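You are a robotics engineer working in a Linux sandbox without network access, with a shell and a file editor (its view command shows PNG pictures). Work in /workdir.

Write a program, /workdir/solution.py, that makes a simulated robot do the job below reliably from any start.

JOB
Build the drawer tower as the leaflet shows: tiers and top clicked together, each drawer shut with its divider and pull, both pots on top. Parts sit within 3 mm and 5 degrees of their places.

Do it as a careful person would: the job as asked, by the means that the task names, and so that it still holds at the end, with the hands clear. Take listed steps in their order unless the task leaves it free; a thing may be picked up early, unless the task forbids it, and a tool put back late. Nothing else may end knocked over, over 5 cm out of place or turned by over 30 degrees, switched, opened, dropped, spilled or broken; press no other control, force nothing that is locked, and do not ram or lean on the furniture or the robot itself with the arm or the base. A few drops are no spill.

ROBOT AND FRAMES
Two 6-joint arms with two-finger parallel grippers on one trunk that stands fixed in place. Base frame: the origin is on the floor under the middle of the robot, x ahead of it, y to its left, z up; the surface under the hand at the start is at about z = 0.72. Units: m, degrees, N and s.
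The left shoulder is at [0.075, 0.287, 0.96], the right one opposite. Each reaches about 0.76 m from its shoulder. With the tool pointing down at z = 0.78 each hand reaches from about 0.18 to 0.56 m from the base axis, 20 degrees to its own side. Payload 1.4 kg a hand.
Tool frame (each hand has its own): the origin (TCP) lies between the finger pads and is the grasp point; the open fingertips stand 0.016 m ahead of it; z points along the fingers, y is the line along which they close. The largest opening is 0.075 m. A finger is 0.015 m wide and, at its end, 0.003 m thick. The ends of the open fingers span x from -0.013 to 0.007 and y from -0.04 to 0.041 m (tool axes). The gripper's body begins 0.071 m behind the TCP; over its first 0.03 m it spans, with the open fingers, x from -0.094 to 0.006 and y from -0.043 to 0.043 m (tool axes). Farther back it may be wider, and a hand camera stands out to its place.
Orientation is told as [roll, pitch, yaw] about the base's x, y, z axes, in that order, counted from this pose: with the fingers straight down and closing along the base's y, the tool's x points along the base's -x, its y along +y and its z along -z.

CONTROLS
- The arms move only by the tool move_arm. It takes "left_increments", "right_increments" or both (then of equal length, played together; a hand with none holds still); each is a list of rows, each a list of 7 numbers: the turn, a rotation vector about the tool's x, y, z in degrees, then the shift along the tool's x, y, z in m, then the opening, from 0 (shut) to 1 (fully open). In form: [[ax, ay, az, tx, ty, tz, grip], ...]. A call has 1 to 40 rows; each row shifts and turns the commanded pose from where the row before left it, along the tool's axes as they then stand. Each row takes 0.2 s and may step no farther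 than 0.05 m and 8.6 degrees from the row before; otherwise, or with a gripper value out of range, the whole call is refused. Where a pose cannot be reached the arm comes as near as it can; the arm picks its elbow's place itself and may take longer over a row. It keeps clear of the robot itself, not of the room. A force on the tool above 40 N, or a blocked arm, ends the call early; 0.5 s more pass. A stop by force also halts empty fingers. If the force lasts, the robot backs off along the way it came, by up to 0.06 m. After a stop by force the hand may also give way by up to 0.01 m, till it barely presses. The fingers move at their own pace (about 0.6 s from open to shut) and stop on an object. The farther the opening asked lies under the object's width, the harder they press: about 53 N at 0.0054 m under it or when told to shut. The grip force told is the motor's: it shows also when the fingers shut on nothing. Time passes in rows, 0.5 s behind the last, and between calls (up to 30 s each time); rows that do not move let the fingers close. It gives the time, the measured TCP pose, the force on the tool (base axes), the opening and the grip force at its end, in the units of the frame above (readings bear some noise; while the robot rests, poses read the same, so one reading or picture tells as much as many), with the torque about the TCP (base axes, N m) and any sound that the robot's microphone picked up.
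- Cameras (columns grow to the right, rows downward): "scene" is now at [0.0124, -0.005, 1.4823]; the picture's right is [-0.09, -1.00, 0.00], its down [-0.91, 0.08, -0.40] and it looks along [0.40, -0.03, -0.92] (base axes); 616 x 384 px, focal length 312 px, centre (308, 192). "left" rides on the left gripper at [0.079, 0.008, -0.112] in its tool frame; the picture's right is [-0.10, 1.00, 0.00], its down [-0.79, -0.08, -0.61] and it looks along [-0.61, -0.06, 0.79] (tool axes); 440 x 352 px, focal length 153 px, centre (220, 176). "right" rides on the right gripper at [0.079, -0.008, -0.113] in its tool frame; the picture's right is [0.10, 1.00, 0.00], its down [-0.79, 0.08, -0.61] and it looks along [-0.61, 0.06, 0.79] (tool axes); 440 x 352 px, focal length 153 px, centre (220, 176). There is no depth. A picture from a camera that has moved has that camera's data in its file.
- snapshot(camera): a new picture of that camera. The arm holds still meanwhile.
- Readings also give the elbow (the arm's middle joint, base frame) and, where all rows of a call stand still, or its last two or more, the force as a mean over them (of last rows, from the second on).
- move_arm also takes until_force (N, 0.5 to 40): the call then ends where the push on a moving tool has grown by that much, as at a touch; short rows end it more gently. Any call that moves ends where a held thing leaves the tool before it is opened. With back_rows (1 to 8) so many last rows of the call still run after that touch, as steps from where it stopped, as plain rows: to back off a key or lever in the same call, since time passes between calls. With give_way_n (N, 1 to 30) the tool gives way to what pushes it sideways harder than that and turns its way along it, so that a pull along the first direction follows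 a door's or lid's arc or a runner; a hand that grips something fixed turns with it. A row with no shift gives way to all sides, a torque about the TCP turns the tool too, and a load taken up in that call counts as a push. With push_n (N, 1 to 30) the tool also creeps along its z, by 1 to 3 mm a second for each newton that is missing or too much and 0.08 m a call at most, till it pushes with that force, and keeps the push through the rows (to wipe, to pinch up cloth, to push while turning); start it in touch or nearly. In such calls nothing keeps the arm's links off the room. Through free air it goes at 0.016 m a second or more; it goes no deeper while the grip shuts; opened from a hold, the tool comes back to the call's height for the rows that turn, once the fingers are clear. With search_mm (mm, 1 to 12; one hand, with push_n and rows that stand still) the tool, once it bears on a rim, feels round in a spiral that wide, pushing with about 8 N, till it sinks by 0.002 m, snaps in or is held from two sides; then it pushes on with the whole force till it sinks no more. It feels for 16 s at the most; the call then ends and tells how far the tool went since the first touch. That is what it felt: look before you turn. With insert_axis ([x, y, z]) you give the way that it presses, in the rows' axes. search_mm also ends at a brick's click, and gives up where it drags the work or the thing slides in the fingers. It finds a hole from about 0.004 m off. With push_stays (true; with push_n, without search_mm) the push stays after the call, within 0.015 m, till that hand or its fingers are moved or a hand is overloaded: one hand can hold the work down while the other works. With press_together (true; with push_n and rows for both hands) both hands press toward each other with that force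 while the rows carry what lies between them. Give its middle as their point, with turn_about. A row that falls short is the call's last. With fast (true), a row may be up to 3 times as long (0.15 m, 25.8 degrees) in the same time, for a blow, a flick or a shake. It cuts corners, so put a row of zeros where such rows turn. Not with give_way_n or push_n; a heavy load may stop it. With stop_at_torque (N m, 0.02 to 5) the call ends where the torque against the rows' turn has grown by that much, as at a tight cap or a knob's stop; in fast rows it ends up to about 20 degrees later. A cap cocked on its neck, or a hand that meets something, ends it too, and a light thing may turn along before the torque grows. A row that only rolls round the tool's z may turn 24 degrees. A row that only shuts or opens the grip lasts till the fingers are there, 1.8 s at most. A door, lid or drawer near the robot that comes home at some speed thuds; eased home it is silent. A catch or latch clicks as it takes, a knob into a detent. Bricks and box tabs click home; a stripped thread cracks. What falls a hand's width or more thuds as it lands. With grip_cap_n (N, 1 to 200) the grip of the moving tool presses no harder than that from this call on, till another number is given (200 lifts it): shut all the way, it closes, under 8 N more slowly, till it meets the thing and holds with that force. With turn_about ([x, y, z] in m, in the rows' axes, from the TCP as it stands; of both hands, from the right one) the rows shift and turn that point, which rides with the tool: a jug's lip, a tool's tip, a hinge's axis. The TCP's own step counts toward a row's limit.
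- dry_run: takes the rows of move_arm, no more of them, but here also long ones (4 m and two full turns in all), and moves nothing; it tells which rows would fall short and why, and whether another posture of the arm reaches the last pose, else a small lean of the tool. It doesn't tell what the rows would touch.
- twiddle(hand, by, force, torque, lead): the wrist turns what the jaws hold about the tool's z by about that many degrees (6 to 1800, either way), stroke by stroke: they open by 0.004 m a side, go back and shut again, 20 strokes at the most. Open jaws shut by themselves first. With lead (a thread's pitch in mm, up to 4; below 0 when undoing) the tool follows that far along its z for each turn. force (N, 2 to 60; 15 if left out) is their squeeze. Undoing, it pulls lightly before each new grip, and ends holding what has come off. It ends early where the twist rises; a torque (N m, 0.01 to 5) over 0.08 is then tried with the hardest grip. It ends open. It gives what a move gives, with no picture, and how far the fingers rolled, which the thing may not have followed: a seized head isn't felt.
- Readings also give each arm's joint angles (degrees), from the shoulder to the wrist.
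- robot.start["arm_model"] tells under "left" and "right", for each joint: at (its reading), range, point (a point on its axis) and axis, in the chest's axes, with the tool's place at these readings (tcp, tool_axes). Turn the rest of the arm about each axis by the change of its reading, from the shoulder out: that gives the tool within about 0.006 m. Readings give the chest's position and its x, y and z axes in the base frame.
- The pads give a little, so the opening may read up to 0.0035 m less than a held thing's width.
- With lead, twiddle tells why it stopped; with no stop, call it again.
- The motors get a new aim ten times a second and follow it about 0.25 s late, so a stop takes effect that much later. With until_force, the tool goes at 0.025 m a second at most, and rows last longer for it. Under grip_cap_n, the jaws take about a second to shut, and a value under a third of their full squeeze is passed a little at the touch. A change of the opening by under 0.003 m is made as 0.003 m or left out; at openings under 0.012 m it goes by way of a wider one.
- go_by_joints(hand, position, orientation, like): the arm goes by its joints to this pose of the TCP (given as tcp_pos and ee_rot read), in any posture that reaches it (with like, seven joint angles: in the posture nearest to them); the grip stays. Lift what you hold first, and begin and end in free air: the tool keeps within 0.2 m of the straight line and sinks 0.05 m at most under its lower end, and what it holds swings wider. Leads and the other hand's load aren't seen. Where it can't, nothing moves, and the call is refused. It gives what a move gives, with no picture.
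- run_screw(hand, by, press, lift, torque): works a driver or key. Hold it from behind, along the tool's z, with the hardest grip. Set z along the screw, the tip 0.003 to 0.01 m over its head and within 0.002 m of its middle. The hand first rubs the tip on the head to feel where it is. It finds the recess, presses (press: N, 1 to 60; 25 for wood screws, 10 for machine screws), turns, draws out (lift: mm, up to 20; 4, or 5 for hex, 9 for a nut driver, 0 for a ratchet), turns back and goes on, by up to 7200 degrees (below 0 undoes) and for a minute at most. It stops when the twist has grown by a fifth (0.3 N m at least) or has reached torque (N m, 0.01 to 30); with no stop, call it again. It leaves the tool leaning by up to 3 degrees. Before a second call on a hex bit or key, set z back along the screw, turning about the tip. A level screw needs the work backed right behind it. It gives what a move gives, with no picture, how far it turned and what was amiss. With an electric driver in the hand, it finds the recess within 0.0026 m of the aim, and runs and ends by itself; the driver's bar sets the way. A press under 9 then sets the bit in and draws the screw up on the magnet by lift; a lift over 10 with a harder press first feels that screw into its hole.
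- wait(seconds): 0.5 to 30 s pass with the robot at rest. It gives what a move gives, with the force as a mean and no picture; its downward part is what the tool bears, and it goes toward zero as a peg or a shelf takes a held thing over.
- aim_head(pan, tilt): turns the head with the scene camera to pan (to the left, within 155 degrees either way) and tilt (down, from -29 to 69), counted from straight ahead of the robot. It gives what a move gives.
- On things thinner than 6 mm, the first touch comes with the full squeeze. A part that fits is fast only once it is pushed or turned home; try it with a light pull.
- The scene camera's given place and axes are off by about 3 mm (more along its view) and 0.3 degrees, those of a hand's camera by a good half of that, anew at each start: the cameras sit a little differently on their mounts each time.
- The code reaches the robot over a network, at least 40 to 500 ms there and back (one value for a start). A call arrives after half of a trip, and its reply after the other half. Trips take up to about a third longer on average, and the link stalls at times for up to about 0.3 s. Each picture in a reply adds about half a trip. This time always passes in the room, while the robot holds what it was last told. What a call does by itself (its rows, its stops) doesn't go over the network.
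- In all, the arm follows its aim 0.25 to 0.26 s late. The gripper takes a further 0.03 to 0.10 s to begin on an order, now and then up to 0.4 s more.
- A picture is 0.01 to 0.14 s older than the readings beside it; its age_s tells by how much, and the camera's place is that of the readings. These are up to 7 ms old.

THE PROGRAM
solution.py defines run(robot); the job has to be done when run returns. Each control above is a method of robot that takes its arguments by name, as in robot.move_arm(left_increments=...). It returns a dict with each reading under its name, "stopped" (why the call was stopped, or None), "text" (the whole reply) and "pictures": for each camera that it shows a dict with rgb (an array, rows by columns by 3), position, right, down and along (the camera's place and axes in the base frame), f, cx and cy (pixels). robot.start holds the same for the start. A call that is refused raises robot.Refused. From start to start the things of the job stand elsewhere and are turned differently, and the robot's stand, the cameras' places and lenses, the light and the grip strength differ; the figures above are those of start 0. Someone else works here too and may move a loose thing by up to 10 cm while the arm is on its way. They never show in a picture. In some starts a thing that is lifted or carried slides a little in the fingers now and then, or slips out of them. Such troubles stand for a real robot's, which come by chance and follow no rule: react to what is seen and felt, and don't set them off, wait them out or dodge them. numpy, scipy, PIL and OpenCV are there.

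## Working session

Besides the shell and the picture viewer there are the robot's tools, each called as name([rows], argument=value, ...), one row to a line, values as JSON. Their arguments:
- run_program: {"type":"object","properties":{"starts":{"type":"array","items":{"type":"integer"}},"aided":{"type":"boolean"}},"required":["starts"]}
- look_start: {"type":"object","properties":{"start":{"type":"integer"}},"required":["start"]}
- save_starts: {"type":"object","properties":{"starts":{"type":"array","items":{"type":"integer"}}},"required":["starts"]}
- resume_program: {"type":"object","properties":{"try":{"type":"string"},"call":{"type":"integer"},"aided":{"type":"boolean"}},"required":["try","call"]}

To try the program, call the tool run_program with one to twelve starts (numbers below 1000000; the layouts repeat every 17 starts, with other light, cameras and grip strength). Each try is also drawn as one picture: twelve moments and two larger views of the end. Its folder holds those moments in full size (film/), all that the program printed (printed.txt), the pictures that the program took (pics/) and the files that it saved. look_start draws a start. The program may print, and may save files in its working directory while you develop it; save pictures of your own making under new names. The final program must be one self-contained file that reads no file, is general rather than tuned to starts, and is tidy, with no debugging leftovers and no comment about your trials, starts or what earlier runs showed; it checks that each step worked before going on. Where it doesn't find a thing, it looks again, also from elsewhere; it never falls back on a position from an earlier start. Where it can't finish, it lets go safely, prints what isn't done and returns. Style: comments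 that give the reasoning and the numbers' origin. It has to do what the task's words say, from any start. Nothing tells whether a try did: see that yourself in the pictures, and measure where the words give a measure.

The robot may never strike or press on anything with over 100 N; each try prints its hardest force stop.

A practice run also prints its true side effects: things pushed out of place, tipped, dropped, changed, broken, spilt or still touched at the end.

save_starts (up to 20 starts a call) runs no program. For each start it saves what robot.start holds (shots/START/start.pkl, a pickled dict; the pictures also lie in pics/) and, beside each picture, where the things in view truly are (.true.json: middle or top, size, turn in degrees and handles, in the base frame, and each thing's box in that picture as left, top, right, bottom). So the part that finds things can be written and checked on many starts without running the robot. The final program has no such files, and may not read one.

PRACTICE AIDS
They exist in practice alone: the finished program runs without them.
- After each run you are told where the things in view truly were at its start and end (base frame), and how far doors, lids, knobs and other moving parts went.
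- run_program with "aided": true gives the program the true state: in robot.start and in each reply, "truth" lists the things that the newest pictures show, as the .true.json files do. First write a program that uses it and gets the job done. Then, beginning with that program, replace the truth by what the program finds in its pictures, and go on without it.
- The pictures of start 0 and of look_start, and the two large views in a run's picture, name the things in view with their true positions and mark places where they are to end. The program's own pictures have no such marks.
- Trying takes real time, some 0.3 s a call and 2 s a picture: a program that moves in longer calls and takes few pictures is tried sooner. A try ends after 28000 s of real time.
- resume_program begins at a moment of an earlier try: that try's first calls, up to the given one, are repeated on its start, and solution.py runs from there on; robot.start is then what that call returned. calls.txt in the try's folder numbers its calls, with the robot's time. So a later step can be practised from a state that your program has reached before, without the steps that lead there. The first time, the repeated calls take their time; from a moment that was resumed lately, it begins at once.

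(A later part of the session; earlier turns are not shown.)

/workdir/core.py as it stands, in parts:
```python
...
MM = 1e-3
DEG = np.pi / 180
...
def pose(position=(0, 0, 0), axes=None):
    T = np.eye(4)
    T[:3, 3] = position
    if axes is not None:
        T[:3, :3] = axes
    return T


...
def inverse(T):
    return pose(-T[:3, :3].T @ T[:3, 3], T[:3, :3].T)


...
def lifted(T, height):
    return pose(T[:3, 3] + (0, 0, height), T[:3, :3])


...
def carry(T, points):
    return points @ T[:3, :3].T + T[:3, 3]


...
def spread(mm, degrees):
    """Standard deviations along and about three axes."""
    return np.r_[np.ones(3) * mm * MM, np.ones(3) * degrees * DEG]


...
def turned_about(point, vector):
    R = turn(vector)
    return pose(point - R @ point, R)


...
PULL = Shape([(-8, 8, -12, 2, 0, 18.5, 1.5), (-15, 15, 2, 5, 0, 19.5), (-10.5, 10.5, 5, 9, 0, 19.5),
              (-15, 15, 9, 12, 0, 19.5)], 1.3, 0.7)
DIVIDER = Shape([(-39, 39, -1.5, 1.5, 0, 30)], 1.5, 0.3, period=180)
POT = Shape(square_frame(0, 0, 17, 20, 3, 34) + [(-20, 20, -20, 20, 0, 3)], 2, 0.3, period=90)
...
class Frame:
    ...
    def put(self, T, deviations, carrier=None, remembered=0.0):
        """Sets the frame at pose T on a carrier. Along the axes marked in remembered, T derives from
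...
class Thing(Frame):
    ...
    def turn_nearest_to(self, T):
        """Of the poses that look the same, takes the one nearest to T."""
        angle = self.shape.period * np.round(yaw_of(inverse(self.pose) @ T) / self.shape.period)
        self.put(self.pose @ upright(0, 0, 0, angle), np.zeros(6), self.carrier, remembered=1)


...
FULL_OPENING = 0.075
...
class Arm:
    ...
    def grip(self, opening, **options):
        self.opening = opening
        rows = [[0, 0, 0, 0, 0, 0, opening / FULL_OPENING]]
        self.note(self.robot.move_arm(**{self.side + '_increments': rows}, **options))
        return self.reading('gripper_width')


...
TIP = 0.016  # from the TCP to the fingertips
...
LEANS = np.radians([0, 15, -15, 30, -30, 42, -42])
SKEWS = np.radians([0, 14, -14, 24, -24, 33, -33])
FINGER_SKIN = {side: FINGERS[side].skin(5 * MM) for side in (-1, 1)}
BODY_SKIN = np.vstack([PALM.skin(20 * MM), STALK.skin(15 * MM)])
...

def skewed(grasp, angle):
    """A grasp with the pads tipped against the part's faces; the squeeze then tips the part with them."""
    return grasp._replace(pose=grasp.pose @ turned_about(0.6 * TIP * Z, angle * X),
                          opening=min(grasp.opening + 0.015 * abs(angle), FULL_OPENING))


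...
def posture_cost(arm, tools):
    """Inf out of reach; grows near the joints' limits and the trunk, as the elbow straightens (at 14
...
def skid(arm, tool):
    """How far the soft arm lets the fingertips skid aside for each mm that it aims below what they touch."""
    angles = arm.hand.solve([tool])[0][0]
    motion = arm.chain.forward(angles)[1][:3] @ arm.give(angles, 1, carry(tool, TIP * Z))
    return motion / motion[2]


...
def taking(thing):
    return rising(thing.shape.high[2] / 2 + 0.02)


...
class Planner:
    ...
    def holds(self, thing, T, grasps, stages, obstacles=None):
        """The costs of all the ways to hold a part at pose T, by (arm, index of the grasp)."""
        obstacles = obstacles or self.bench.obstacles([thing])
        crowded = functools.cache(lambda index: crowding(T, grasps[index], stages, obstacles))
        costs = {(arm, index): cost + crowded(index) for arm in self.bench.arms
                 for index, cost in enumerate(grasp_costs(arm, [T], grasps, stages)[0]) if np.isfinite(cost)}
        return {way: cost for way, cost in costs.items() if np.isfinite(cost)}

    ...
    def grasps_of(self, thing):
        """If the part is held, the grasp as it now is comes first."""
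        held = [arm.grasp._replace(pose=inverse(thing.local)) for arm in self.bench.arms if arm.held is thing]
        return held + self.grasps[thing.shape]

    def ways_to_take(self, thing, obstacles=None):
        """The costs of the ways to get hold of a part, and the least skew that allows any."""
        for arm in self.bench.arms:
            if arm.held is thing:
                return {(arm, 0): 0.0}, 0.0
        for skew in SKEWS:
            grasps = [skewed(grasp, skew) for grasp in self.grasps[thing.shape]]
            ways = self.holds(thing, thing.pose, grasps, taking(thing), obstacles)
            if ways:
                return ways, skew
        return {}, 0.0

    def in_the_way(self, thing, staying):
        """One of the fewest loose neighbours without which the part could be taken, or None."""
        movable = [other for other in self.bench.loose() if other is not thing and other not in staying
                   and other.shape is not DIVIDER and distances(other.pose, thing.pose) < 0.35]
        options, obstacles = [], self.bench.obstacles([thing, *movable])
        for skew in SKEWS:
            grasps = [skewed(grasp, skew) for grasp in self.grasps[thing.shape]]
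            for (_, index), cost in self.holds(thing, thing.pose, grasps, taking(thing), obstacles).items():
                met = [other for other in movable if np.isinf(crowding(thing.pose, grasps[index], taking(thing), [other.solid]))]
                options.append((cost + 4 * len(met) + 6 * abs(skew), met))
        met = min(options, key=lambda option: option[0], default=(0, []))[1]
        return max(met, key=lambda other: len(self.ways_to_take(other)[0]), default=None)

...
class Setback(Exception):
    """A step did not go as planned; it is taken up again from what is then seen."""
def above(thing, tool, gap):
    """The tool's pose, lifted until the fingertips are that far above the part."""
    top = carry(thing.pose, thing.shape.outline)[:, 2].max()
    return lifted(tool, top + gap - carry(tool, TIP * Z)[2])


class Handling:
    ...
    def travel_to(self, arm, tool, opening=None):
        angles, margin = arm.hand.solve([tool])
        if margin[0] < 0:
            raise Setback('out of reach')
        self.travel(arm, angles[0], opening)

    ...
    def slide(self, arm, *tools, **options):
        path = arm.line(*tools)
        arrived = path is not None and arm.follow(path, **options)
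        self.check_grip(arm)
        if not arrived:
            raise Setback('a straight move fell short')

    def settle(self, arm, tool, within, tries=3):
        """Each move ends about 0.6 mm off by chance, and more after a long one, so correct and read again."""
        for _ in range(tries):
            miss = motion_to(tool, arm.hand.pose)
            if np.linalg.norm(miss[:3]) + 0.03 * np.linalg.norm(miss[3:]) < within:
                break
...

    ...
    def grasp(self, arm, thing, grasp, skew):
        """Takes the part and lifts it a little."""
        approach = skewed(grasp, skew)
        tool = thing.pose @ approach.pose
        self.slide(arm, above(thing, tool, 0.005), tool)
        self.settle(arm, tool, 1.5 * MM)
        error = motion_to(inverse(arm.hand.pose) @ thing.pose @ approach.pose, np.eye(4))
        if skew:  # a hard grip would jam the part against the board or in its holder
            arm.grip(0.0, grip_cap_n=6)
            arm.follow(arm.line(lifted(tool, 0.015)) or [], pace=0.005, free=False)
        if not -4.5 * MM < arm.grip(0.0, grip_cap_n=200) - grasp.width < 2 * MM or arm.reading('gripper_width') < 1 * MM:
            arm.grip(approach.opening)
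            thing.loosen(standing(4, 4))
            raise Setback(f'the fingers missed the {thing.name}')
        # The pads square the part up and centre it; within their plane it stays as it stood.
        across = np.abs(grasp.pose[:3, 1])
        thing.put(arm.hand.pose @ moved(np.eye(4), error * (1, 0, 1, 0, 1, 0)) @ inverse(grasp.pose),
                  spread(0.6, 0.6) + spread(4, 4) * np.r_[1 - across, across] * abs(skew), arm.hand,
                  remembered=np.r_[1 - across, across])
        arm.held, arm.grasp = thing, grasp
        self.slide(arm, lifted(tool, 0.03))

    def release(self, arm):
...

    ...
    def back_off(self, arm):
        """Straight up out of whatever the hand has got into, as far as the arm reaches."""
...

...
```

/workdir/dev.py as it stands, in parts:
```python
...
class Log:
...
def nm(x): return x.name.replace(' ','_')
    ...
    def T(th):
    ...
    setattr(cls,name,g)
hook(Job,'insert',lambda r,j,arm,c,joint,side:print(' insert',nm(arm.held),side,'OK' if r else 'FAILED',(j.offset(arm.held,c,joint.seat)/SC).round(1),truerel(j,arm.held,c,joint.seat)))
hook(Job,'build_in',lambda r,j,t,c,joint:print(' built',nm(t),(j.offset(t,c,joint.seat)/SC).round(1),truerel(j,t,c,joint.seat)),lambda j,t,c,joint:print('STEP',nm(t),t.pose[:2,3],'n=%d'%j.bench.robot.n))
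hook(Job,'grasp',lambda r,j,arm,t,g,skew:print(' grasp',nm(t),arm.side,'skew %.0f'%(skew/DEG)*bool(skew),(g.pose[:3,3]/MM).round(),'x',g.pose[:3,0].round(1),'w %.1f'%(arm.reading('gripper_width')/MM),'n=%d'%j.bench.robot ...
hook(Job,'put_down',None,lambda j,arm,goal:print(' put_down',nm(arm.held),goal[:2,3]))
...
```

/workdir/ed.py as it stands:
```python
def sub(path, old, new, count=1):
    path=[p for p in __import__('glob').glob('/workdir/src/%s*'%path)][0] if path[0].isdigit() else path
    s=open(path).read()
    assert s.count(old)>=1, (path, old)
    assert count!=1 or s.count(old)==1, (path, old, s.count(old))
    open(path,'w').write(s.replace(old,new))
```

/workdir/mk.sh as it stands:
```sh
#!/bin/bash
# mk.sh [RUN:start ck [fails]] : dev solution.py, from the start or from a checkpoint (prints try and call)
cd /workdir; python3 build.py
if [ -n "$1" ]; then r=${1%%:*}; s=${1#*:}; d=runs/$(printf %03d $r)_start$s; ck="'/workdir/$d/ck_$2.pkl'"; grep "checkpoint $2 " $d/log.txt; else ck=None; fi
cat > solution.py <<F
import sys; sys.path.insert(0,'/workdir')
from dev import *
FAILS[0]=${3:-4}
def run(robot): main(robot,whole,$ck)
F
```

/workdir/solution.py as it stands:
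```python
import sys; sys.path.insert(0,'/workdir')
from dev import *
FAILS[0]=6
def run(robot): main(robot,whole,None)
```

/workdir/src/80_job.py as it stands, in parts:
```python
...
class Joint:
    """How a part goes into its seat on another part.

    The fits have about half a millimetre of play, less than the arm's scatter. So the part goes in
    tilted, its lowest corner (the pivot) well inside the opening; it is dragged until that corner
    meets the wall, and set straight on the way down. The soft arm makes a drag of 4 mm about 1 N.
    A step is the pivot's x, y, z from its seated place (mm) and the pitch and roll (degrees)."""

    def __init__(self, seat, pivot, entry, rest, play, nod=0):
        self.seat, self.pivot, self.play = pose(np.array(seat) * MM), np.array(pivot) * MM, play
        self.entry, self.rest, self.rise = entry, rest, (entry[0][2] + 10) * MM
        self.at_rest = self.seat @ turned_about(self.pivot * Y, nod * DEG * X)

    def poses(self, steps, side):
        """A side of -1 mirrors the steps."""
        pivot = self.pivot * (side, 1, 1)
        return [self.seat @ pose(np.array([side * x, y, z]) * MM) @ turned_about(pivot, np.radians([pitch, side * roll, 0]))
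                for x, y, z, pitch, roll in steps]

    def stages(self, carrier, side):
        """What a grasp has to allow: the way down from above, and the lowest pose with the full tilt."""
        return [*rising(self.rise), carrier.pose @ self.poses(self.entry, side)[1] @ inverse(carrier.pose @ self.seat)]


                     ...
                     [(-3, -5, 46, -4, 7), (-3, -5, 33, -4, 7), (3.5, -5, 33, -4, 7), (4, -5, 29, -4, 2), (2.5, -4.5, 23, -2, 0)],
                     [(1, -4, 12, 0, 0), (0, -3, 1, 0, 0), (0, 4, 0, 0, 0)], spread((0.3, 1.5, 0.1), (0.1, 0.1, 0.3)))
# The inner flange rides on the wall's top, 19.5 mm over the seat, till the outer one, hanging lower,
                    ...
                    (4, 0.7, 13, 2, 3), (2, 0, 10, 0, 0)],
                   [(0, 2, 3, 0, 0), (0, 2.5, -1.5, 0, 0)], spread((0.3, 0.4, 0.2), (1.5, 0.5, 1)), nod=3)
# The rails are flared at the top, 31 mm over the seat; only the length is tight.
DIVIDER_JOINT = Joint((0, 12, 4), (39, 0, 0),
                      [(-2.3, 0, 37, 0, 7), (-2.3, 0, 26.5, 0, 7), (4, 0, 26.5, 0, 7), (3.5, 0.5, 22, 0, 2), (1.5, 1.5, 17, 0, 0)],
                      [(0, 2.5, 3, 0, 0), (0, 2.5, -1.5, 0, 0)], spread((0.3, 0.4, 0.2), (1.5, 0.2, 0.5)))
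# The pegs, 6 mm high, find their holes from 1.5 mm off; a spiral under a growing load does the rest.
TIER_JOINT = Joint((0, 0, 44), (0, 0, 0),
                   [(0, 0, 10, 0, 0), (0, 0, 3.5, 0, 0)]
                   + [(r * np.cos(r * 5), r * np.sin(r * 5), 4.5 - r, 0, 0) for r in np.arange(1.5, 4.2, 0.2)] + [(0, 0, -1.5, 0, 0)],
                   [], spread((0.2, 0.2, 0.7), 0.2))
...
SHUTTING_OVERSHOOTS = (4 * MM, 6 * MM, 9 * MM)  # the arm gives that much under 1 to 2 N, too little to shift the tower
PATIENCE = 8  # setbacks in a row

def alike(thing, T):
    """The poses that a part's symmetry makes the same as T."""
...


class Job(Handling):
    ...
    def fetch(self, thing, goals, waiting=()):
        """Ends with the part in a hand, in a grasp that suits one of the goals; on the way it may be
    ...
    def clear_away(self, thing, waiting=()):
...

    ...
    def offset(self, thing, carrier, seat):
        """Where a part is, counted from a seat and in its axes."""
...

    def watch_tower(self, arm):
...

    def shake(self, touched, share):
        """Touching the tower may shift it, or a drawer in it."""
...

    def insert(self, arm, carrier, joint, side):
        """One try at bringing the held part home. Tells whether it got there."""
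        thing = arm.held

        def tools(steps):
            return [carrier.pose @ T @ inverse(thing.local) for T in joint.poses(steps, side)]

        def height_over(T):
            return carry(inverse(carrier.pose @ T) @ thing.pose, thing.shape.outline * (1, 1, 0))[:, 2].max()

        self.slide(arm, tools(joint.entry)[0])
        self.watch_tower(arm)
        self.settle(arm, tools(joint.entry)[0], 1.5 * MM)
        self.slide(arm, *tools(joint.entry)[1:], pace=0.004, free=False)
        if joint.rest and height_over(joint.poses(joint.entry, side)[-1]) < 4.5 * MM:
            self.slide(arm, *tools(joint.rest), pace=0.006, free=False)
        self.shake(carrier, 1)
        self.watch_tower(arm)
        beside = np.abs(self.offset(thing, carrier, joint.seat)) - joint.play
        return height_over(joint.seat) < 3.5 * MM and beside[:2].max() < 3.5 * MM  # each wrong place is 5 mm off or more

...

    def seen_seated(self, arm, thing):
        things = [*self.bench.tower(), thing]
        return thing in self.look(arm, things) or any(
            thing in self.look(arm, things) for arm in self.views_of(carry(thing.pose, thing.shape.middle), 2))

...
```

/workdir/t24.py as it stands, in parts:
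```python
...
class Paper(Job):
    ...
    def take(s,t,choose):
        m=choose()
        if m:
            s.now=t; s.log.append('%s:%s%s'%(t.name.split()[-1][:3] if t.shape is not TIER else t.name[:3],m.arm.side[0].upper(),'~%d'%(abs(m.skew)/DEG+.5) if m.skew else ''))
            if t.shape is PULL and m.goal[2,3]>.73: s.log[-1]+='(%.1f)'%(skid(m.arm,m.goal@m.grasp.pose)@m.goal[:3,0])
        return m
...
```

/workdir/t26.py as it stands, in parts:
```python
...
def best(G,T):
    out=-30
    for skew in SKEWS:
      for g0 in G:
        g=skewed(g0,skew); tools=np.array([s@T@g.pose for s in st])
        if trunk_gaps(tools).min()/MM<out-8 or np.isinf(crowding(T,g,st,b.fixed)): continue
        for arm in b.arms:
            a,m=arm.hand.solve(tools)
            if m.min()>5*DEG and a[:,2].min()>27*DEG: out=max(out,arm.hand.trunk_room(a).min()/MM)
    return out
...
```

```bash
cd /workdir && python3 - <<'E'
from ed import sub
sub('60','''SKEWS = np.radians([0, 14, -14, 24, -24, 33, -33])
''','''SKEWS = np.radians([(0, 0), (0, 14), (0, -14), (14, 0), (-14, 0), (0, 26), (0, -26), (24, 0), (-24, 0), (33, 0), (-33, 0)])
''')
sub('60','''def skewed(grasp, angle):
    """A grasp with the pads tipped against the part's faces; the squeeze then tips the part with them."""
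    return grasp._replace(pose=grasp.pose @ turned_about(0.6 * TIP * Z, angle * X),
                          opening=min(grasp.opening + 0.015 * abs(angle), FULL_OPENING))
''','''def skewed(grasp, skew):
    """A grasp with the pads tipped or twisted against the part's faces; the squeeze takes the part along."""
    (tip, twist), pad = skew, carry(grasp.pose, 0.6 * TIP * Z)
    return grasp._replace(pose=turned_about(pad, tip * grasp.pose[:3, 0] + twist * Z) @ grasp.pose,
                          opening=min(grasp.opening + 0.015 * abs(tip) + 0.02 * abs(twist), FULL_OPENING))
''')
sub('60','''                return {(arm, 0): 0.0}, 0.0
        for skew in SKEWS:
            grasps = [skewed(grasp, skew) for grasp in self.grasps[thing.shape]]
            ways = self.holds(thing, thing.pose, grasps, taking(thing), obstacles)
            if ways:
                return ways, skew
        return {}, 0.0
''','''                return {(arm, 0): 0.0}, SKEWS[0]
        for skew, grasps in self.approaches(thing):
            if ways := self.holds(thing, thing.pose, grasps, taking(thing), obstacles):
                return ways, skew
        return {}, SKEWS[0]
''')
sub('60','''    def ways_to_take(self, thing, obstacles=None):
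''','''    def approaches(self, thing):
        """The part's grasps at each skew. A big part that was twisted would sweep its neighbours aside."""
        for skew in SKEWS:
            if thing.shape in (PULL, POT) or not skew[1]:
                yield skew, [skewed(grasp, skew) for grasp in self.grasps[thing.shape]]

    def ways_to_take(self, thing, obstacles=None):
''')
sub('60','''        for skew in SKEWS:
            grasps = [skewed(grasp, skew) for grasp in self.grasps[thing.shape]]
            for (_, index)''','''        for skew, grasps in self.approaches(thing):
            for (_, index)''')
sub('60','6 * abs(skew), met','6 * np.linalg.norm(skew), met')
sub('70','        if skew:  # a hard','        if skew.any():  # a hard')
sub('70','* abs(skew), arm.hand','* np.linalg.norm(skew), arm.hand')

# insertion
sub('80','''    A step is the pivot's x, y, z from its seated place (mm) and the pitch and roll (degrees)."""

    def __init__(self, seat, pivot, entry, rest, play, nod=0):
        self.seat, self.pivot, self.play = pose(np.array(seat) * MM), np.array(pivot) * MM, play
''','''    A step is the pivot's x, y, z from its seated place (mm) and the pitch and roll (degrees).
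    A part that is less than its catch (mm) over the seat can only go down into it."""

    def __init__(self, seat, pivot, entry, rest, play, catch=3.5, nod=0):
        self.seat, self.pivot, self.play, self.catch = pose(np.array(seat) * MM), np.array(pivot) * MM, play, catch * MM
''')
sub('80','''    def poses(self, steps, side):
        """A side of -1 mirrors the steps."""
        pivot = self.pivot * (side, 1, 1)
        return [self.seat @ pose(np.array([side * x, y, z]) * MM) @ turned_about(pivot, np.radians([pitch, side * roll, 0]))
                for x, y, z, pitch, roll in steps]
''','''    def poses(self, steps, side, sweep=1):
        """A side of -1 mirrors the steps; with a wider sweep they begin farther inside the opening."""
        return [self.seat @ pose(np.array([side * min(x, sweep * x), y, z]) * MM)
                @ turned_about(self.pivot * (side, 1, 1), np.radians([pitch, side * roll, 0]))
                for x, y, z, pitch, roll in steps]
''')
sub('80','''        return [self.seat @ pose(np.array([side * min(x, sweep * x), y, z]) * MM)''','''        return [self.seat @ pose(np.array([side * (x * sweep if x < 0 else x), y, z]) * MM)''')
sub('80','spread((0.3, 1.5, 0.1), (0.1, 0.1, 0.3)))','spread((0.3, 1.5, 0.1), (0.1, 0.1, 0.3)), catch=20)')
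sub('80','(1.5, 0.5, 1)), nod=3)','(1.5, 0.5, 1)), catch=12, nod=3)')
sub('80','(1.5, 0.2, 0.5)))','(1.5, 0.2, 0.5)), catch=19)')
sub('80','[(-2.3, 0, 37, 0, 7), (-2.3, 0, 26.5, 0, 7), (4, 0, 26.5, 0, 7)','[(-2.8, 0, 37, 0, 7), (-2.8, 0, 26.5, 0, 7), (4.5, 0, 26.5, 0, 7)')
s=open('src/80_job.py').read()
a=s.index('    def insert(self'); b=s.index('    def seen_seated(self')
sub('80',s[a:b],'''    def height_over(self, thing, T):
        """How far the highest corner of a part's underside is over that underside at pose T."""
        return carry(inverse(T) @ thing.pose, thing.shape.outline * (1, 1, 0))[:, 2].max()

    def insert(self, arm, carrier, joint, side, sweep):
        """One try at bringing the held part home. Tells whether its seat has caught it."""
        thing = arm.held

        def tools(steps):
            return [carrier.pose @ T @ inverse(thing.local) for T in joint.poses(steps, side, sweep)]

        self.slide(arm, tools(joint.entry)[0])
        self.watch_tower(arm)
        self.settle(arm, tools(joint.entry)[0], 1.5 * MM)
        self.slide(arm, *tools(joint.entry)[1:], pace=0.004, free=False)
        if joint.rest and self.height_over(thing, carrier.pose @ joint.poses(joint.entry, side)[-1]) < 4.5 * MM:
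            self.slide(arm, *tools(joint.rest), pace=0.006, free=False)
        self.shake(carrier, 1)
        self.watch_tower(arm)
        # Each wrong place at that depth is 5 mm off or more. Between the side walls there is none.
        beside = np.abs(self.offset(thing, carrier, joint.seat)) - joint.play
        return self.height_over(thing, carrier.pose @ joint.seat) < joint.catch and beside[bool(joint.rest):2].max() < 3.5 * MM

    def build_in(self, thing, carrier, joint):
        seat = carrier.pose @ joint.seat
        move = self.fetch(thing, [(T, joint.stages(carrier, side)) for T in alike(thing, seat) for side in (1, -1)])
        arm = move.arm
        thing.turn_nearest_to(thing.pose @ inverse(move.goal) @ seat)
        # A big part hides the tower when it is right over it, so the first look is from one side.
        tool = lifted(seat, joint.rise + 0.01) @ inverse(thing.local)
        aside = [pose(share * (seat - tool)[:3, 3] * (1, 1, 0)) @ tool for share in (1.2, 0.6, 0)]
        self.travel_to(arm, aside[int(np.argmax(np.isfinite(posture_cost(arm, np.array(aside)))))])
        if not self.watch_tower(arm):
            raise Setback('the tower is not in its place')
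        grasp, snaps = self.planner.grasps_of(thing)[:1], arm.snaps
        sides = [side for side in (1, -1) if (arm, 0) in self.planner.holds(thing, seat, grasp, joint.stages(carrier, side))]
        for side, sweep in zip(itertools.cycle(sides or (1, -1)), SWEEPS):
            over = lifted(carrier.pose @ joint.seat, joint.rise) @ inverse(thing.local)
            self.slide(arm, lifted(arm.hand.pose, max(0, (over - arm.hand.pose)[2, 3])), over)
            if self.insert(arm, carrier, joint, side, sweep):
                return self.let_go(arm, carrier, joint, arm.snaps > snaps)
        if thing.shape is not DIVIDER:  # it may lie otherwise in the fingers than it seems to, so take it anew
            self.back_off(arm)
            self.clear_away(thing)
        raise Setback(f'the {thing.name} would not go in')

    def let_go(self, arm, carrier, joint, snapped):
        """A part that the fingers held askew sticks on the way down. Let go, it rights itself and drops;
        a light push with the shut fingers makes sure of that."""
        thing = arm.held
        clear, stuck = above(thing, arm.hand.pose, 0.025), self.height_over(thing, carrier.pose @ joint.seat) > 3.5 * MM
        self.release(arm)
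        thing.put(carrier.pose @ joint.at_rest, joint.play, carrier)
        thing.home = joint is TIER_JOINT and snapped
        self.slide(arm, clear)
        if stuck:
            arm.grip(0.0)
            self.slide(arm, above(thing, clear, -0.004), pace=0.008, free=False)
            arm.opening = arm.grasp.opening
            self.slide(arm, above(thing, clear, 0.025))
        self.shake(carrier, 0.5)
        if not self.seen_seated(arm, thing):
            raise Setback(f'the {thing.name} is not in its seat')
        thing.built = True

''')
sub('80','''            arm.opening = arm.grasp.opening
            self.slide(arm, above(thing, clear, 0.025))
''','''            self.slide(arm, above(thing, clear, 0.025))
            arm.grip(arm.grasp.opening)
''')
sub('80','PATIENCE = 8','SWEEPS = (1, 1, 2, 2, 1)\nPATIENCE = 8')
E
python3 build.py
python3 - <<'E'
from ed import sub
sub('dev.py',"lambda r,j,arm,c,joint,side:print(' insert',nm(arm.held),side,","lambda r,j,arm,c,joint,side,sweep:print(' insert',nm(arm.held),side*sweep,")
sub('dev.py',"'skew %.0f'%(skew/DEG)*bool(skew)","'skew %s'%(skew/DEG)*bool(skew.any())")
sub('t24.py',"'~%d'%(abs(m.skew)/DEG+.5) if m.skew else ''","'~%d,%d'%tuple((m.skew/DEG).round()) if m.skew.any() else ''")
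sub('t24.py',"if t.shape is PULL and m.goal[2,3]>.73: s.log[-1]+='(%.1f)'%(skid(m.arm,m.goal@m.grasp.pose)@m.goal[:3,0])","if t.shape is PULL and m.goal[2,3]>.73 and abs(k:=skid(m.arm,m.goal@m.grasp.pose)@m.goal[:3,0])>.3: s.log[-1]+='(%.1f)'%k")
E
time python3 t24.py '[7,16,0,1,15,6]' '[0,1,2]'
```

```text
7/0 ok 44s dra:Rv pur:Lv | dra:Lv dra:Lv pul:R~0,14v
16/0 ok 46s dra:Rv cup:Rv tra:Rv pul:Lv pur:Lv | dra:Lv pul:Rv dra:Lv
0/0 ok 39s dra:Rv pot:Lv pur:Lv | pul:Rv dra:Lv
1/0 ok 41s dra:Rv pot:Lv pur:Lv | pul:R~0,-14v dra:Lv
15/0 ok 29s dra:Rv pot:Rv pur:Rv | div:R~14,0 tra:Rv
6/0 ok 37s dra:Rv pur:Rv | pot:L~0,14
7/1 ok 43s dra:Rv pur:Lv | dra:Lv dra:Lv pul:Rv
16/1 ok 42s dra:Rv pur:Lv | cup:Rv pul:Rv tra:R~14,0
0/1 ok 39s dra:Rv pot:Lv pur:Rv | pul:Rv dra:Lv
1/1 ok 42s dra:Rv pur:Lv | dra:Lv dra:Lv pul:R~0,14v
15/1 ok 30s dra:Rv pot:Lv pur:Rv | tea:Lv div:R~14,0
6/1 ok 41s dra:Rv pot:Lv pur:Lv | dra:Lv pul:Rv
7/2 ok 41s dra:Lv pur:Lv | dra:Lv dra:Lv pul:Rv
16/2 ok 44s dra:Rv pul:Lv pur:Lv | dra:Lv dra:Lv
0/2 ok 36s pot:Rv pur:Rv | pul:Rv dra:Lv
1/2 ok 43s dra:Rv pot:Lv pur:Rv | pul:Rv dra:Rv dra:Lv
15/2 ok 30s dra:Rv pot:Rv pur:Rv | div:R~14,0v tra:Rv
6/2 ok 40s dra:Rv pur:Rv | dra:Lv tra:Rv pot:L~0,-14
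real	6m11.069s
user	11m41.709s
sys	0m0.915s
```

```bash
cd /workdir && sed -i 's/catch=12, nod/catch=14.5, nod/' src/80_job.py && ./mk.sh "" "" 6
```

```text
(no output)
```

run_program(starts=[235,237,239,243,244,242,236,247,248,249,250,251], aided=true)

```text
start 235: the program ran to its end; ended at 683 s after 361 calls; force stops 0; side effects: none; picture: runs/041_start235/film.png
truly, at the start (base frame, m): drawer tier middle [0.486, 0.076, 0.751], turned -91.0 degrees; drawer pull middle [0.299, -0.144, 0.736], turned 5.0 degrees; small drawer middle [0.335, 0.26, 0.743], turned -95.0 degrees; drawer divider middle [0.534, -0.225, 0.741], turned -91.0 degrees; drawer pull middle [0.358, -0.213, 0.736], turned -6.0 degrees; small drawer middle [0.338, -0.033, 0.743], turned 23.0 degrees; drawer divider middle [0.482, -0.224, 0.741], turned -91.0 degrees; drawer divider middle [0.43, -0.223, 0.741], turned -91.0 degrees; drawer pull middle [0.241, -0.025, 0.736], turned 124.0 degrees; small drawer middle [0.322, 0.468, 0.743], turned -38.0 degrees; pen cup middle [0.269, -0.257, 0.756], turned 100.0 degrees; clip pot middle [0.334, 0.16, 0.743], turned -37.0 degrees; drawer tier middle [0.529, 0.4, 0.751], turned -62.0 degrees; drawer tier middle [0.53, 0.218, 0.751], turned 96.0 degrees; top tray middle [0.505, -0.072, 0.736], turned 95.0 degrees; work board middle [0.416, 0.078, 0.727], turned -91.0 degrees
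truly, at the end (base frame, m): drawer tier middle [0.342, -0.02, 0.751], turned -45.0 degrees; drawer pull middle [0.294, -0.066, 0.757], turned -45.0 degrees; small drawer middle [0.34, -0.02, 0.75], turned -45.0 degrees; drawer pull middle [0.293, -0.066, 0.846], turned -45.0 degrees; small drawer middle [0.34, -0.021, 0.795], turned -45.0 degrees; drawer pull middle [0.294, -0.066, 0.802], turned -45.0 degrees; small drawer middle [0.34, -0.02, 0.839], turned -45.0 degrees; pen cup middle [0.348, 0.014, 0.898], turned 55.0 degrees; clip pot middle [0.336, -0.054, 0.885], turned -135.0 degrees; drawer tier middle [0.342, -0.02, 0.795], turned -45.0 degrees; drawer tier middle [0.342, -0.02, 0.839], turned -45.0 degrees; top tray middle [0.342, -0.02, 0.869], turned -45.0 degrees

start 237: the program ran to its end; ended at 166 s after 73 calls; force stops 0; side effects: none; picture: runs/041_start237/film.png
truly, at the start (base frame, m): drawer tier middle [0.428, 0.101, 0.751], turned -89.0 degrees; drawer pull middle [0.189, -0.072, 0.736], turned 118.0 degrees; small drawer middle [0.271, 0.279, 0.743], turned -93.0 degrees; drawer divider middle [0.487, -0.199, 0.741], turned -89.0 degrees; drawer pull middle [0.295, -0.188, 0.736], turned 59.0 degrees; small drawer middle [0.293, 0.026, 0.743], turned -180.0 degrees; drawer divider middle [0.435, -0.199, 0.741], turned -89.0 degrees; drawer divider middle [0.383, -0.2, 0.741], turned -89.0 degrees; drawer pull middle [0.232, -0.193, 0.736], turned 163.0 degrees; small drawer middle [0.223, 0.395, 0.743], turned -97.0 degrees; pen cup middle [0.307, -0.112, 0.756], turned -103.0 degrees; clip pot middle [0.306, 0.141, 0.743], turned 140.0 degrees; drawer tier middle [0.465, 0.443, 0.751], turned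 -35.0 degrees; drawer tier middle [0.441, 0.256, 0.751], turned -85.0 degrees; top tray middle [0.493, -0.031, 0.736], turned -74.0 degrees; work board middle [0.358, 0.1, 0.727], turned -89.0 degrees
truly, at the end (base frame, m): drawer tier middle [0.428, 0.101, 0.751], turned -89.0 degrees; drawer pull middle [0.189, -0.072, 0.736], turned 118.0 degrees; small drawer middle [0.271, 0.279, 0.743], turned -93.0 degrees; drawer divider middle [0.487, -0.199, 0.741], turned -89.0 degrees; drawer pull middle [0.295, -0.188, 0.736], turned 59.0 degrees; small drawer middle [0.288, -0.299, 0.743], turned 91.0 degrees; drawer divider middle [0.435, -0.199, 0.741], turned -89.0 degrees; drawer divider middle [0.383, -0.2, 0.741], turned -89.0 degrees; drawer pull middle [0.232, -0.193, 0.736], turned 163.0 degrees; small drawer middle [0.223, 0.395, 0.743], turned -97.0 degrees; pen cup middle [0.413, -0.3, 0.756], turned -103.0 degrees; clip pot middle [0.306, 0.141, 0.743], turned 140.0 degrees; drawer tier middle [0.465, 0.443, 0.751], turned -35.0 degrees; drawer tier middle [0.441, 0.256, 0.751], turned -85.0 degrees; top tray middle [0.487, -0.075, 0.736], turned 0.0 degrees; work board middle [0.358, 0.1, 0.727], turned -89.0 degrees

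start 239: the program ran to its end; ended at 797 s after 453 calls; force stops 0; side effects: none; picture: runs/041_start239/film.png
truly, at the start (base frame, m): drawer tier middle [0.428, -0.024, 0.751], turned -89.0 degrees; drawer pull middle [0.296, -0.273, 0.736], turned 97.0 degrees; small drawer middle [0.311, 0.165, 0.743], turned 35.0 degrees; drawer divider middle [0.491, -0.323, 0.741], turned -89.0 degrees; drawer pull middle [0.199, -0.228, 0.736], turned -104.0 degrees; small drawer middle [0.255, -0.084, 0.743], turned -85.0 degrees; drawer divider middle [0.439, -0.324, 0.741], turned -89.0 degrees; drawer divider middle [0.387, -0.325, 0.741], turned -89.0 degrees; drawer pull middle [0.308, -0.373, 0.736], turned 168.0 degrees; small drawer middle [0.226, 0.316, 0.743], turned 169.0 degrees; pen cup middle [0.286, -0.184, 0.756], turned -69.0 degrees; clip pot middle [0.31, 0.048, 0.743], turned 12.0 degrees; drawer tier middle [0.466, 0.338, 0.751], turned 29.0 degrees; drawer tier middle [0.492, 0.112, 0.751], turned 84.0 degrees; top tray middle [0.486, -0.184, 0.736], turned 37.0 degrees; work board middle [0.358, -0.026, 0.727], turned -89.0 degrees
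truly, at the end (base frame, m): drawer tier middle [0.338, -0.022, 0.751], turned -45.0 degrees; drawer pull middle [0.29, -0.07, 0.802], turned -45.0 degrees; small drawer middle [0.337, -0.024, 0.75], turned -45.0 degrees; drawer pull middle [0.29, -0.07, 0.757], turned -45.0 degrees; small drawer middle [0.337, -0.024, 0.839], turned -45.0 degrees; drawer pull middle [0.29, -0.07, 0.846], turned -45.0 degrees; small drawer middle [0.337, -0.024, 0.795], turned -45.0 degrees; pen cup middle [0.343, 0.011, 0.898], turned -114.0 degrees; clip pot middle [0.332, -0.057, 0.885], turned 135.0 degrees; drawer tier middle [0.338, -0.022, 0.795], turned -45.0 degrees; drawer tier middle [0.338, -0.022, 0.839], turned -45.0 degrees; top tray middle [0.338, -0.022, 0.869], turned -45.0 degrees

start 243: the program ran to its end; ended at 827 s after 372 calls; force stops 0; side effects: none; picture: runs/041_start243/film.png
truly, at the start (base frame, m): drawer tier middle [0.431, 0.018, 0.751], turned 14.0 degrees; drawer pull middle [0.313, -0.175, 0.736], turned 175.0 degrees; small drawer middle [0.254, 0.242, 0.743], turned -9.0 degrees; drawer divider middle [0.484, -0.274, 0.741], turned -92.0 degrees; drawer pull middle [0.306, -0.29, 0.736], turned -107.0 degrees; small drawer middle [0.263, -0.021, 0.743], turned -88.0 degrees; drawer divider middle [0.432, -0.272, 0.741], turned -92.0 degrees; drawer divider middle [0.38, -0.27, 0.741], turned -92.0 degrees; drawer pull middle [0.264, -0.266, 0.736], turned -2.0 degrees; small drawer middle [0.287, 0.398, 0.743], turned 63.0 degrees; pen cup middle [0.218, -0.164, 0.756], turned -148.0 degrees; clip pot middle [0.291, 0.125, 0.743], turned 93.0 degrees; drawer tier middle [0.463, 0.406, 0.751], turned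 16.0 degrees; drawer tier middle [0.46, 0.182, 0.751], turned -88.0 degrees; top tray middle [0.449, -0.132, 0.736], turned -96.0 degrees; work board middle [0.37, 0.031, 0.727], turned -92.0 degrees
truly, at the end (base frame, m): drawer tier middle [0.342, -0.027, 0.751], turned -44.0 degrees; drawer pull middle [0.294, -0.074, 0.757], turned -45.0 degrees; small drawer middle [0.341, -0.028, 0.75], turned -45.0 degrees; drawer pull middle [0.296, -0.075, 0.846], turned -44.0 degrees; small drawer middle [0.341, -0.029, 0.795], turned -44.0 degrees; drawer pull middle [0.296, -0.075, 0.802], turned -44.0 degrees; small drawer middle [0.341, -0.029, 0.839], turned -44.0 degrees; pen cup middle [0.347, 0.007, 0.898], turned 33.0 degrees; clip pot middle [0.337, -0.061, 0.885], turned 136.0 degrees; drawer tier middle [0.342, -0.027, 0.795], turned -44.0 degrees; drawer tier middle [0.342, -0.027, 0.839], turned -44.0 degrees; top tray middle [0.342, -0.027, 0.869], turned -44.0 degrees

start 244: the program ran to its end; ended at 673 s after 350 calls; force stops 0; side effects: none; picture: runs/041_start244/film.png
truly, at the start (base frame, m): drawer tier middle [0.483, -0.01, 0.751], turned -90.0 degrees; drawer pull middle [0.275, -0.36, 0.736], turned 34.0 degrees; small drawer middle [0.327, 0.169, 0.743], turned -94.0 degrees; drawer divider middle [0.541, -0.31, 0.741], turned -90.0 degrees; drawer pull middle [0.348, -0.187, 0.736], turned -57.0 degrees; small drawer middle [0.309, -0.067, 0.743], turned -86.0 degrees; drawer divider middle [0.489, -0.31, 0.741], turned -90.0 degrees; drawer divider middle [0.437, -0.31, 0.741], turned -90.0 degrees; drawer pull middle [0.354, -0.318, 0.736], turned -67.0 degrees; small drawer middle [0.314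, 0.366, 0.743], turned -71.0 degrees; pen cup middle [0.364, -0.249, 0.756], turned 17.0 degrees; clip pot middle [0.301, 0.055, 0.743], turned 100.0 degrees; drawer tier middle [0.502, 0.317, 0.751], turned 28.0 degrees; drawer tier middle [0.494, 0.111, 0.751], turned -94.0 degrees; top tray middle [0.53, -0.147, 0.736], turned -173.0 degrees; work board middle [0.413, -0.011, 0.727], turned -90.0 degrees
truly, at the end (base frame, m): drawer tier middle [0.355, -0.031, 0.751], turned -45.0 degrees; drawer pull middle [0.308, -0.078, 0.846], turned -45.0 degrees; small drawer middle [0.354, -0.032, 0.75], turned -45.0 degrees; drawer pull middle [0.307, -0.078, 0.757], turned -45.0 degrees; small drawer middle [0.354, -0.032, 0.795], turned -44.0 degrees; drawer pull middle [0.308, -0.079, 0.802], turned -44.0 degrees; small drawer middle [0.354, -0.032, 0.839], turned -45.0 degrees; pen cup middle [0.36, 0.003, 0.898], turned 18.0 degrees; clip pot middle [0.35, -0.065, 0.885], turned -45.0 degrees; drawer tier middle [0.355, -0.031, 0.795], turned -44.0 degrees; drawer tier middle [0.355, -0.031, 0.839], turned -44.0 degrees; top tray middle [0.355, -0.031, 0.869], turned -44.0 degrees

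start 242: the program ran to its end; ended at 666 s after 379 calls; force stops 0; side effects: none; picture: runs/041_start242/film.png
truly, at the start (base frame, m): drawer tier middle [0.514, 0.084, 0.751], turned 82.0 degrees; drawer pull middle [0.333, -0.235, 0.736], turned -79.0 degrees; small drawer middle [0.304, 0.229, 0.743], turned -102.0 degrees; drawer divider middle [0.527, -0.222, 0.741], turned -91.0 degrees; drawer pull middle [0.256, -0.254, 0.736], turned -51.0 degrees; small drawer middle [0.303, 0.029, 0.743], turned -87.0 degrees; drawer divider middle [0.475, -0.221, 0.741], turned -91.0 degrees; drawer divider middle [0.423, -0.219, 0.741], turned -91.0 degrees; drawer pull middle [0.239, -0.055, 0.736], turned -156.0 degrees; small drawer middle [0.346, 0.452, 0.743], turned -41.0 degrees; pen cup middle [0.372, -0.131, 0.756], turned -66.0 degrees; clip pot middle [0.299, 0.131, 0.743], turned 88.0 degrees; drawer tier middle [0.542, 0.411, 0.751], turned -177.0 degrees; drawer tier middle [0.498, 0.234, 0.751], turned -87.0 degrees; top tray middle [0.5, -0.044, 0.736], turned -95.0 degrees; work board middle [0.409, 0.081, 0.727], turned -91.0 degrees
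truly, at the end (base frame, m): drawer tier middle [0.349, -0.009, 0.751], turned -46.0 degrees; drawer pull middle [0.301, -0.056, 0.802], turned -45.0 degrees; small drawer middle [0.348, -0.01, 0.75], turned -46.0 degrees; drawer pull middle [0.301, -0.056, 0.846], turned -46.0 degrees; small drawer middle [0.348, -0.01, 0.795], turned -45.0 degrees; drawer pull middle [0.3, -0.055, 0.757], turned -46.0 degrees; small drawer middle [0.348, -0.011, 0.839], turned -46.0 degrees; pen cup middle [0.354, 0.025, 0.898], turned -65.0 degrees; clip pot middle [0.343, -0.042, 0.885], turned 44.0 degrees; drawer tier middle [0.349, -0.009, 0.795], turned -45.0 degrees; drawer tier middle [0.349, -0.009, 0.839], turned -45.0 degrees; top tray middle [0.349, -0.009, 0.869], turned -45.0 degrees

start 236: the program ran to its end; ended at 674 s after 387 calls; force stops 0; side effects: none; picture: runs/041_start236/film.png
truly, at the start (base frame, m): drawer tier middle [0.582, -0.079, 0.751], turned -90.0 degrees; drawer pull middle [0.462, -0.305, 0.736], turned -103.0 degrees; small drawer middle [0.386, 0.065, 0.743], turned 98.0 degrees; drawer divider middle [0.637, -0.378, 0.741], turned -90.0 degrees; drawer pull middle [0.359, -0.337, 0.736], turned 10.0 degrees; small drawer middle [0.421, -0.133, 0.743], turned 83.0 degrees; drawer divider middle [0.585, -0.379, 0.741], turned -90.0 degrees; drawer divider middle [0.533, -0.379, 0.741], turned -90.0 degrees; drawer pull middle [0.355, -0.383, 0.736], turned -113.0 degrees; small drawer middle [0.395, 0.205, 0.743], turned 8.0 degrees; pen cup middle [0.449, -0.233, 0.756], turned -5.0 degrees; clip pot middle [0.417, -0.024, 0.743], turned -78.0 degrees; drawer tier middle [0.582, 0.297, 0.751],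 turned -66.0 degrees; drawer tier middle [0.573, 0.047, 0.751], turned -98.0 degrees; top tray middle [0.577, -0.254, 0.736], turned 173.0 degrees; work board middle [0.512, -0.079, 0.727], turned -90.0 degrees
truly, at the end (base frame, m): drawer tier middle [0.421, -0.073, 0.751], turned -47.0 degrees; drawer pull middle [0.372, -0.119, 0.757], turned -47.0 degrees; small drawer middle [0.42, -0.075, 0.75], turned -47.0 degrees; drawer divider middle [0.43, -0.066, 0.84], turned -47.0 degrees; drawer pull middle [0.373, -0.119, 0.802], turned -47.0 degrees; small drawer middle [0.421, -0.075, 0.839], turned -47.0 degrees; drawer pull middle [0.373, -0.12, 0.846], turned -47.0 degrees; small drawer middle [0.42, -0.075, 0.795], turned -47.0 degrees; pen cup middle [0.428, -0.039, 0.898], turned -7.0 degrees; clip pot middle [0.415, -0.107, 0.885], turned -46.0 degrees; drawer tier middle [0.421, -0.073, 0.795], turned -47.0 degrees; drawer tier middle [0.421, -0.073, 0.839], turned -47.0 degrees; top tray middle [0.421, -0.073, 0.869], turned -47.0 degrees

start 247: the program ran to its end; ended at 895 s after 389 calls; force stops 0; side effects: none; picture: runs/041_start247/film.png
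truly, at the start (base frame, m): drawer tier middle [0.596, 0.001, 0.751], turned -107.0 degrees; drawer pull middle [0.32, -0.155, 0.736], turned -6.0 degrees; small drawer middle [0.375, 0.2, 0.743], turned -94.0 degrees; drawer divider middle [0.585, -0.28, 0.741], turned -90.0 degrees; drawer pull middle [0.298, -0.25, 0.736], turned 124.0 degrees; small drawer middle [0.403, -0.066, 0.743], turned -89.0 degrees; drawer divider middle [0.533, -0.28, 0.741], turned -90.0 degrees; drawer divider middle [0.481, -0.28, 0.741], turned -90.0 degrees; drawer pull middle [0.345, -0.283, 0.736], turned 105.0 degrees; small drawer middle [0.405, 0.395, 0.743], turned -138.0 degrees; pen cup middle [0.434, -0.178, 0.756], turned -3.0 degrees; clip pot middle [0.456, 0.073, 0.743], turned -111.0 degrees; drawer tier middle [0.569, 0.362, 0.751], turned -88.0 degrees; drawer tier middle [0.52, 0.186, 0.751], turned 82.0 degrees; top tray middle [0.545, -0.14, 0.736], turned -94.0 degrees; work board middle [0.46, 0.02, 0.727], turned -90.0 degrees
truly, at the end (base frame, m): drawer tier middle [0.374, -0.027, 0.751], turned -46.0 degrees; drawer pull middle [0.325, -0.073, 0.757], turned -46.0 degrees; small drawer middle [0.372, -0.028, 0.75], turned -46.0 degrees; drawer pull middle [0.326, -0.074, 0.802], turned -46.0 degrees; small drawer middle [0.373, -0.028, 0.795], turned -46.0 degrees; drawer pull middle [0.326, -0.073, 0.846], turned -45.0 degrees; small drawer middle [0.373, -0.028, 0.839], turned -45.0 degrees; pen cup middle [0.38, 0.007, 0.898], turned -4.0 degrees; clip pot middle [0.368, -0.061, 0.885], turned -136.0 degrees; drawer tier middle [0.374, -0.027, 0.795], turned -46.0 degrees; drawer tier middle [0.374, -0.027, 0.839], turned -46.0 degrees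; top tray middle [0.374, -0.027, 0.869], turned -46.0 degrees

start 248: the program ran to its end; ended at 666 s after 361 calls; force stops 0; side effects: none; picture: runs/041_start248/film.png
truly, at the start (base frame, m): drawer tier middle [0.482, 0.001, 0.751], turned -90.0 degrees; drawer pull middle [0.34, -0.219, 0.736], turned -117.0 degrees; small drawer middle [0.307, 0.148, 0.743], turned 4.0 degrees; drawer divider middle [0.537, -0.299, 0.741], turned -90.0 degrees; drawer pull middle [0.372, -0.168, 0.736], turned 23.0 degrees; small drawer middle [0.337, -0.056, 0.743], turned -89.0 degrees; drawer divider middle [0.485, -0.299, 0.741], turned -90.0 degrees; drawer divider middle [0.433, -0.299, 0.741], turned -90.0 degrees; drawer pull middle [0.274, -0.347, 0.736], turned -132.0 degrees; small drawer middle [0.318, 0.376, 0.743], turned 78.0 degrees; pen cup middle [0.276, -0.199, 0.756], turned -115.0 degrees; clip pot middle [0.322, 0.028, 0.743], turned -86.0 degrees; drawer tier middle [0.561, 0.362, 0.751], turned 161.0 degrees; drawer tier middle [0.498, 0.156, 0.751], turned -86.0 degrees; top tray middle [0.507, -0.18, 0.736], turned -94.0 degrees; work board middle [0.412, 0.001, 0.727], turned -90.0 degrees
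truly, at the end (base frame, m): drawer tier middle [0.339, -0.02, 0.751], turned -44.0 degrees; drawer pull middle [0.292, -0.068, 0.802], turned -44.0 degrees; small drawer middle [0.338, -0.022, 0.75], turned -44.0 degrees; drawer pull middle [0.292, -0.068, 0.757], turned -44.0 degrees; small drawer middle [0.338, -0.022, 0.795], turned -44.0 degrees; drawer pull middle [0.292, -0.068, 0.846], turned -44.0 degrees; small drawer middle [0.338, -0.022, 0.839], turned -44.0 degrees; pen cup middle [0.344, 0.014, 0.898], turned -159.0 degrees; clip pot middle [0.333, -0.054, 0.885], turned 46.0 degrees; drawer tier middle [0.339, -0.02, 0.795], turned -44.0 degrees; drawer tier middle [0.339, -0.02, 0.839], turned -44.0 degrees; top tray middle [0.339, -0.02, 0.869], turned -44.0 degrees

start 249: the program ran to its end; ended at 743 s after 377 calls; force stops 0; side effects: none; picture: runs/041_start249/film.png
truly, at the start (base frame, m): drawer tier middle [0.518, 0.03, 0.751], turned -91.0 degrees; drawer pull middle [0.329, -0.319, 0.736], turned -27.0 degrees; small drawer middle [0.367, 0.232, 0.743], turned -172.0 degrees; drawer divider middle [0.57, -0.27, 0.741], turned -91.0 degrees; drawer pull middle [0.424, -0.258, 0.736], turned -111.0 degrees; small drawer middle [0.343, -0.023, 0.743], turned -87.0 degrees; drawer divider middle [0.518, -0.27, 0.741], turned -91.0 degrees; drawer divider middle [0.466, -0.269, 0.741], turned -91.0 degrees; drawer pull middle [0.29, -0.206, 0.736], turned -8.0 degrees; small drawer middle [0.377, 0.382, 0.743], turned -24.0 degrees; pen cup middle [0.326, -0.15, 0.756], turned -145.0 degrees; clip pot middle [0.361, 0.13, 0.743], turned 80.0 degrees; drawer tier middle [0.632, 0.357, 0.751], turned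 -40.0 degrees; drawer tier middle [0.544, 0.176, 0.751], turned -37.0 degrees; top tray middle [0.515, -0.124, 0.736], turned 146.0 degrees; work board middle [0.448, 0.031, 0.727], turned -91.0 degrees
truly, at the end (base frame, m): drawer tier middle [0.364, -0.018, 0.751], turned -45.0 degrees; drawer pull middle [0.317, -0.066, 0.846], turned -45.0 degrees; small drawer middle [0.363, -0.02, 0.75], turned -45.0 degrees; drawer pull middle [0.317, -0.066, 0.802], turned -45.0 degrees; small drawer middle [0.363, -0.02, 0.795], turned -45.0 degrees; drawer pull middle [0.317, -0.066, 0.757], turned -45.0 degrees; small drawer middle [0.364, -0.02, 0.839], turned -45.0 degrees; pen cup middle [0.37, 0.016, 0.898], turned -145.0 degrees; clip pot middle [0.359, -0.052, 0.885], turned 45.0 degrees; drawer tier middle [0.364, -0.018, 0.795], turned -45.0 degrees; drawer tier middle [0.364, -0.018, 0.839], turned -45.0 degrees; top tray middle [0.364, -0.018, 0.869], turned -45.0 degrees

start 250: the program ran to its end; ended at 778 s after 390 calls; force stops 0; side effects: none; picture: runs/041_start250/film.png
truly, at the start (base frame, m): drawer tier middle [0.455, 0.008, 0.751], turned 73.0 degrees; drawer pull middle [0.267, -0.221, 0.736], turned 92.0 degrees; small drawer middle [0.335, 0.225, 0.743], turned 40.0 degrees; drawer divider middle [0.54, -0.273, 0.741], turned -89.0 degrees; drawer pull middle [0.339, -0.327, 0.736], turned 151.0 degrees; small drawer middle [0.305, -0.033, 0.743], turned -85.0 degrees; drawer divider middle [0.488, -0.274, 0.741], turned -89.0 degrees; drawer divider middle [0.436, -0.275, 0.741], turned -89.0 degrees; drawer pull middle [0.305, -0.142, 0.736], turned 39.0 degrees; small drawer middle [0.307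, 0.379, 0.743], turned 166.0 degrees; pen cup middle [0.38, -0.137, 0.756], turned -139.0 degrees; clip pot middle [0.316, 0.096, 0.743], turned -124.0 degrees; drawer tier middle [0.526, 0.328, 0.751], turned 163.0 degrees; drawer tier middle [0.491, 0.181, 0.751], turned -85.0 degrees; top tray middle [0.514, -0.16, 0.736], turned 94.0 degrees; work board middle [0.409, 0.024, 0.727], turned -89.0 degrees
truly, at the end (base frame, m): drawer tier middle [0.343, -0.019, 0.751], turned -45.0 degrees; drawer pull middle [0.296, -0.067, 0.802], turned -45.0 degrees; small drawer middle [0.341, -0.021, 0.75], turned -46.0 degrees; drawer pull middle [0.295, -0.066, 0.846], turned -45.0 degrees; small drawer middle [0.342, -0.021, 0.795], turned -45.0 degrees; drawer pull middle [0.295, -0.067, 0.757], turned -46.0 degrees; small drawer middle [0.342, -0.02, 0.839], turned -45.0 degrees; pen cup middle [0.349, 0.015, 0.898], turned 175.0 degrees; clip pot middle [0.337, -0.053, 0.885], turned -135.0 degrees; drawer tier middle [0.343, -0.019, 0.795], turned -45.0 degrees; drawer tier middle [0.343, -0.019, 0.839], turned -45.0 degrees; top tray middle [0.343, -0.019, 0.869], turned -45.0 degrees

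start 251: the program ran to its end; ended at 682 s after 400 calls; force stops 0; side effects: none; picture: runs/041_start251/film.png
truly, at the start (base frame, m): drawer tier middle [0.469, -0.072, 0.751], turned -90.0 degrees; drawer pull middle [0.274, -0.203, 0.736], turned 42.0 degrees; small drawer middle [0.305, 0.135, 0.743], turned 60.0 degrees; drawer divider middle [0.524, -0.372, 0.741], turned -90.0 degrees; drawer pull middle [0.253, -0.277, 0.736], turned -69.0 degrees; small drawer middle [0.313, -0.121, 0.743], turned 92.0 degrees; drawer divider middle [0.472, -0.372, 0.741], turned -90.0 degrees; drawer divider middle [0.42, -0.371, 0.741], turned -90.0 degrees; drawer pull middle [0.361, -0.332, 0.736], turned 134.0 degrees; small drawer middle [0.31, 0.288, 0.743], turned 125.0 degrees; pen cup middle [0.346, -0.22, 0.756], turned 127.0 degrees; clip pot middle [0.301, -0.033, 0.743], turned -98.0 degrees; drawer tier middle [0.463, 0.342, 0.751], turned 176.0 degrees; drawer tier middle [0.514, 0.076, 0.751], turned 48.0 degrees; top tray middle [0.54, -0.226, 0.736], turned -94.0 degrees; work board middle [0.399, -0.071, 0.727], turned -90.0 degrees
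truly, at the end (base frame, m): drawer tier middle [0.342, -0.022, 0.751], turned -45.0 degrees; drawer pull middle [0.294, -0.069, 0.757], turned -45.0 degrees; small drawer middle [0.341, -0.023, 0.75], turned -45.0 degrees; drawer divider middle [0.35, -0.015, 0.84], turned -44.0 degrees; drawer pull middle [0.296, -0.071, 0.802], turned -44.0 degrees; small drawer middle [0.341, -0.024, 0.839], turned -44.0 degrees; drawer pull middle [0.296, -0.07, 0.846], turned -44.0 degrees; small drawer middle [0.341, -0.024, 0.795], turned -44.0 degrees; pen cup middle [0.348, 0.011, 0.898], turned 128.0 degrees; clip pot middle [0.337, -0.056, 0.885], turned 136.0 degrees; drawer tier middle [0.342, -0.022, 0.795], turned -44.0 degrees; drawer tier middle [0.342, -0.022, 0.839], turned -44.0 degrees; top tray middle [0.342, -0.022, 0.869], turned -44.0 degrees
```

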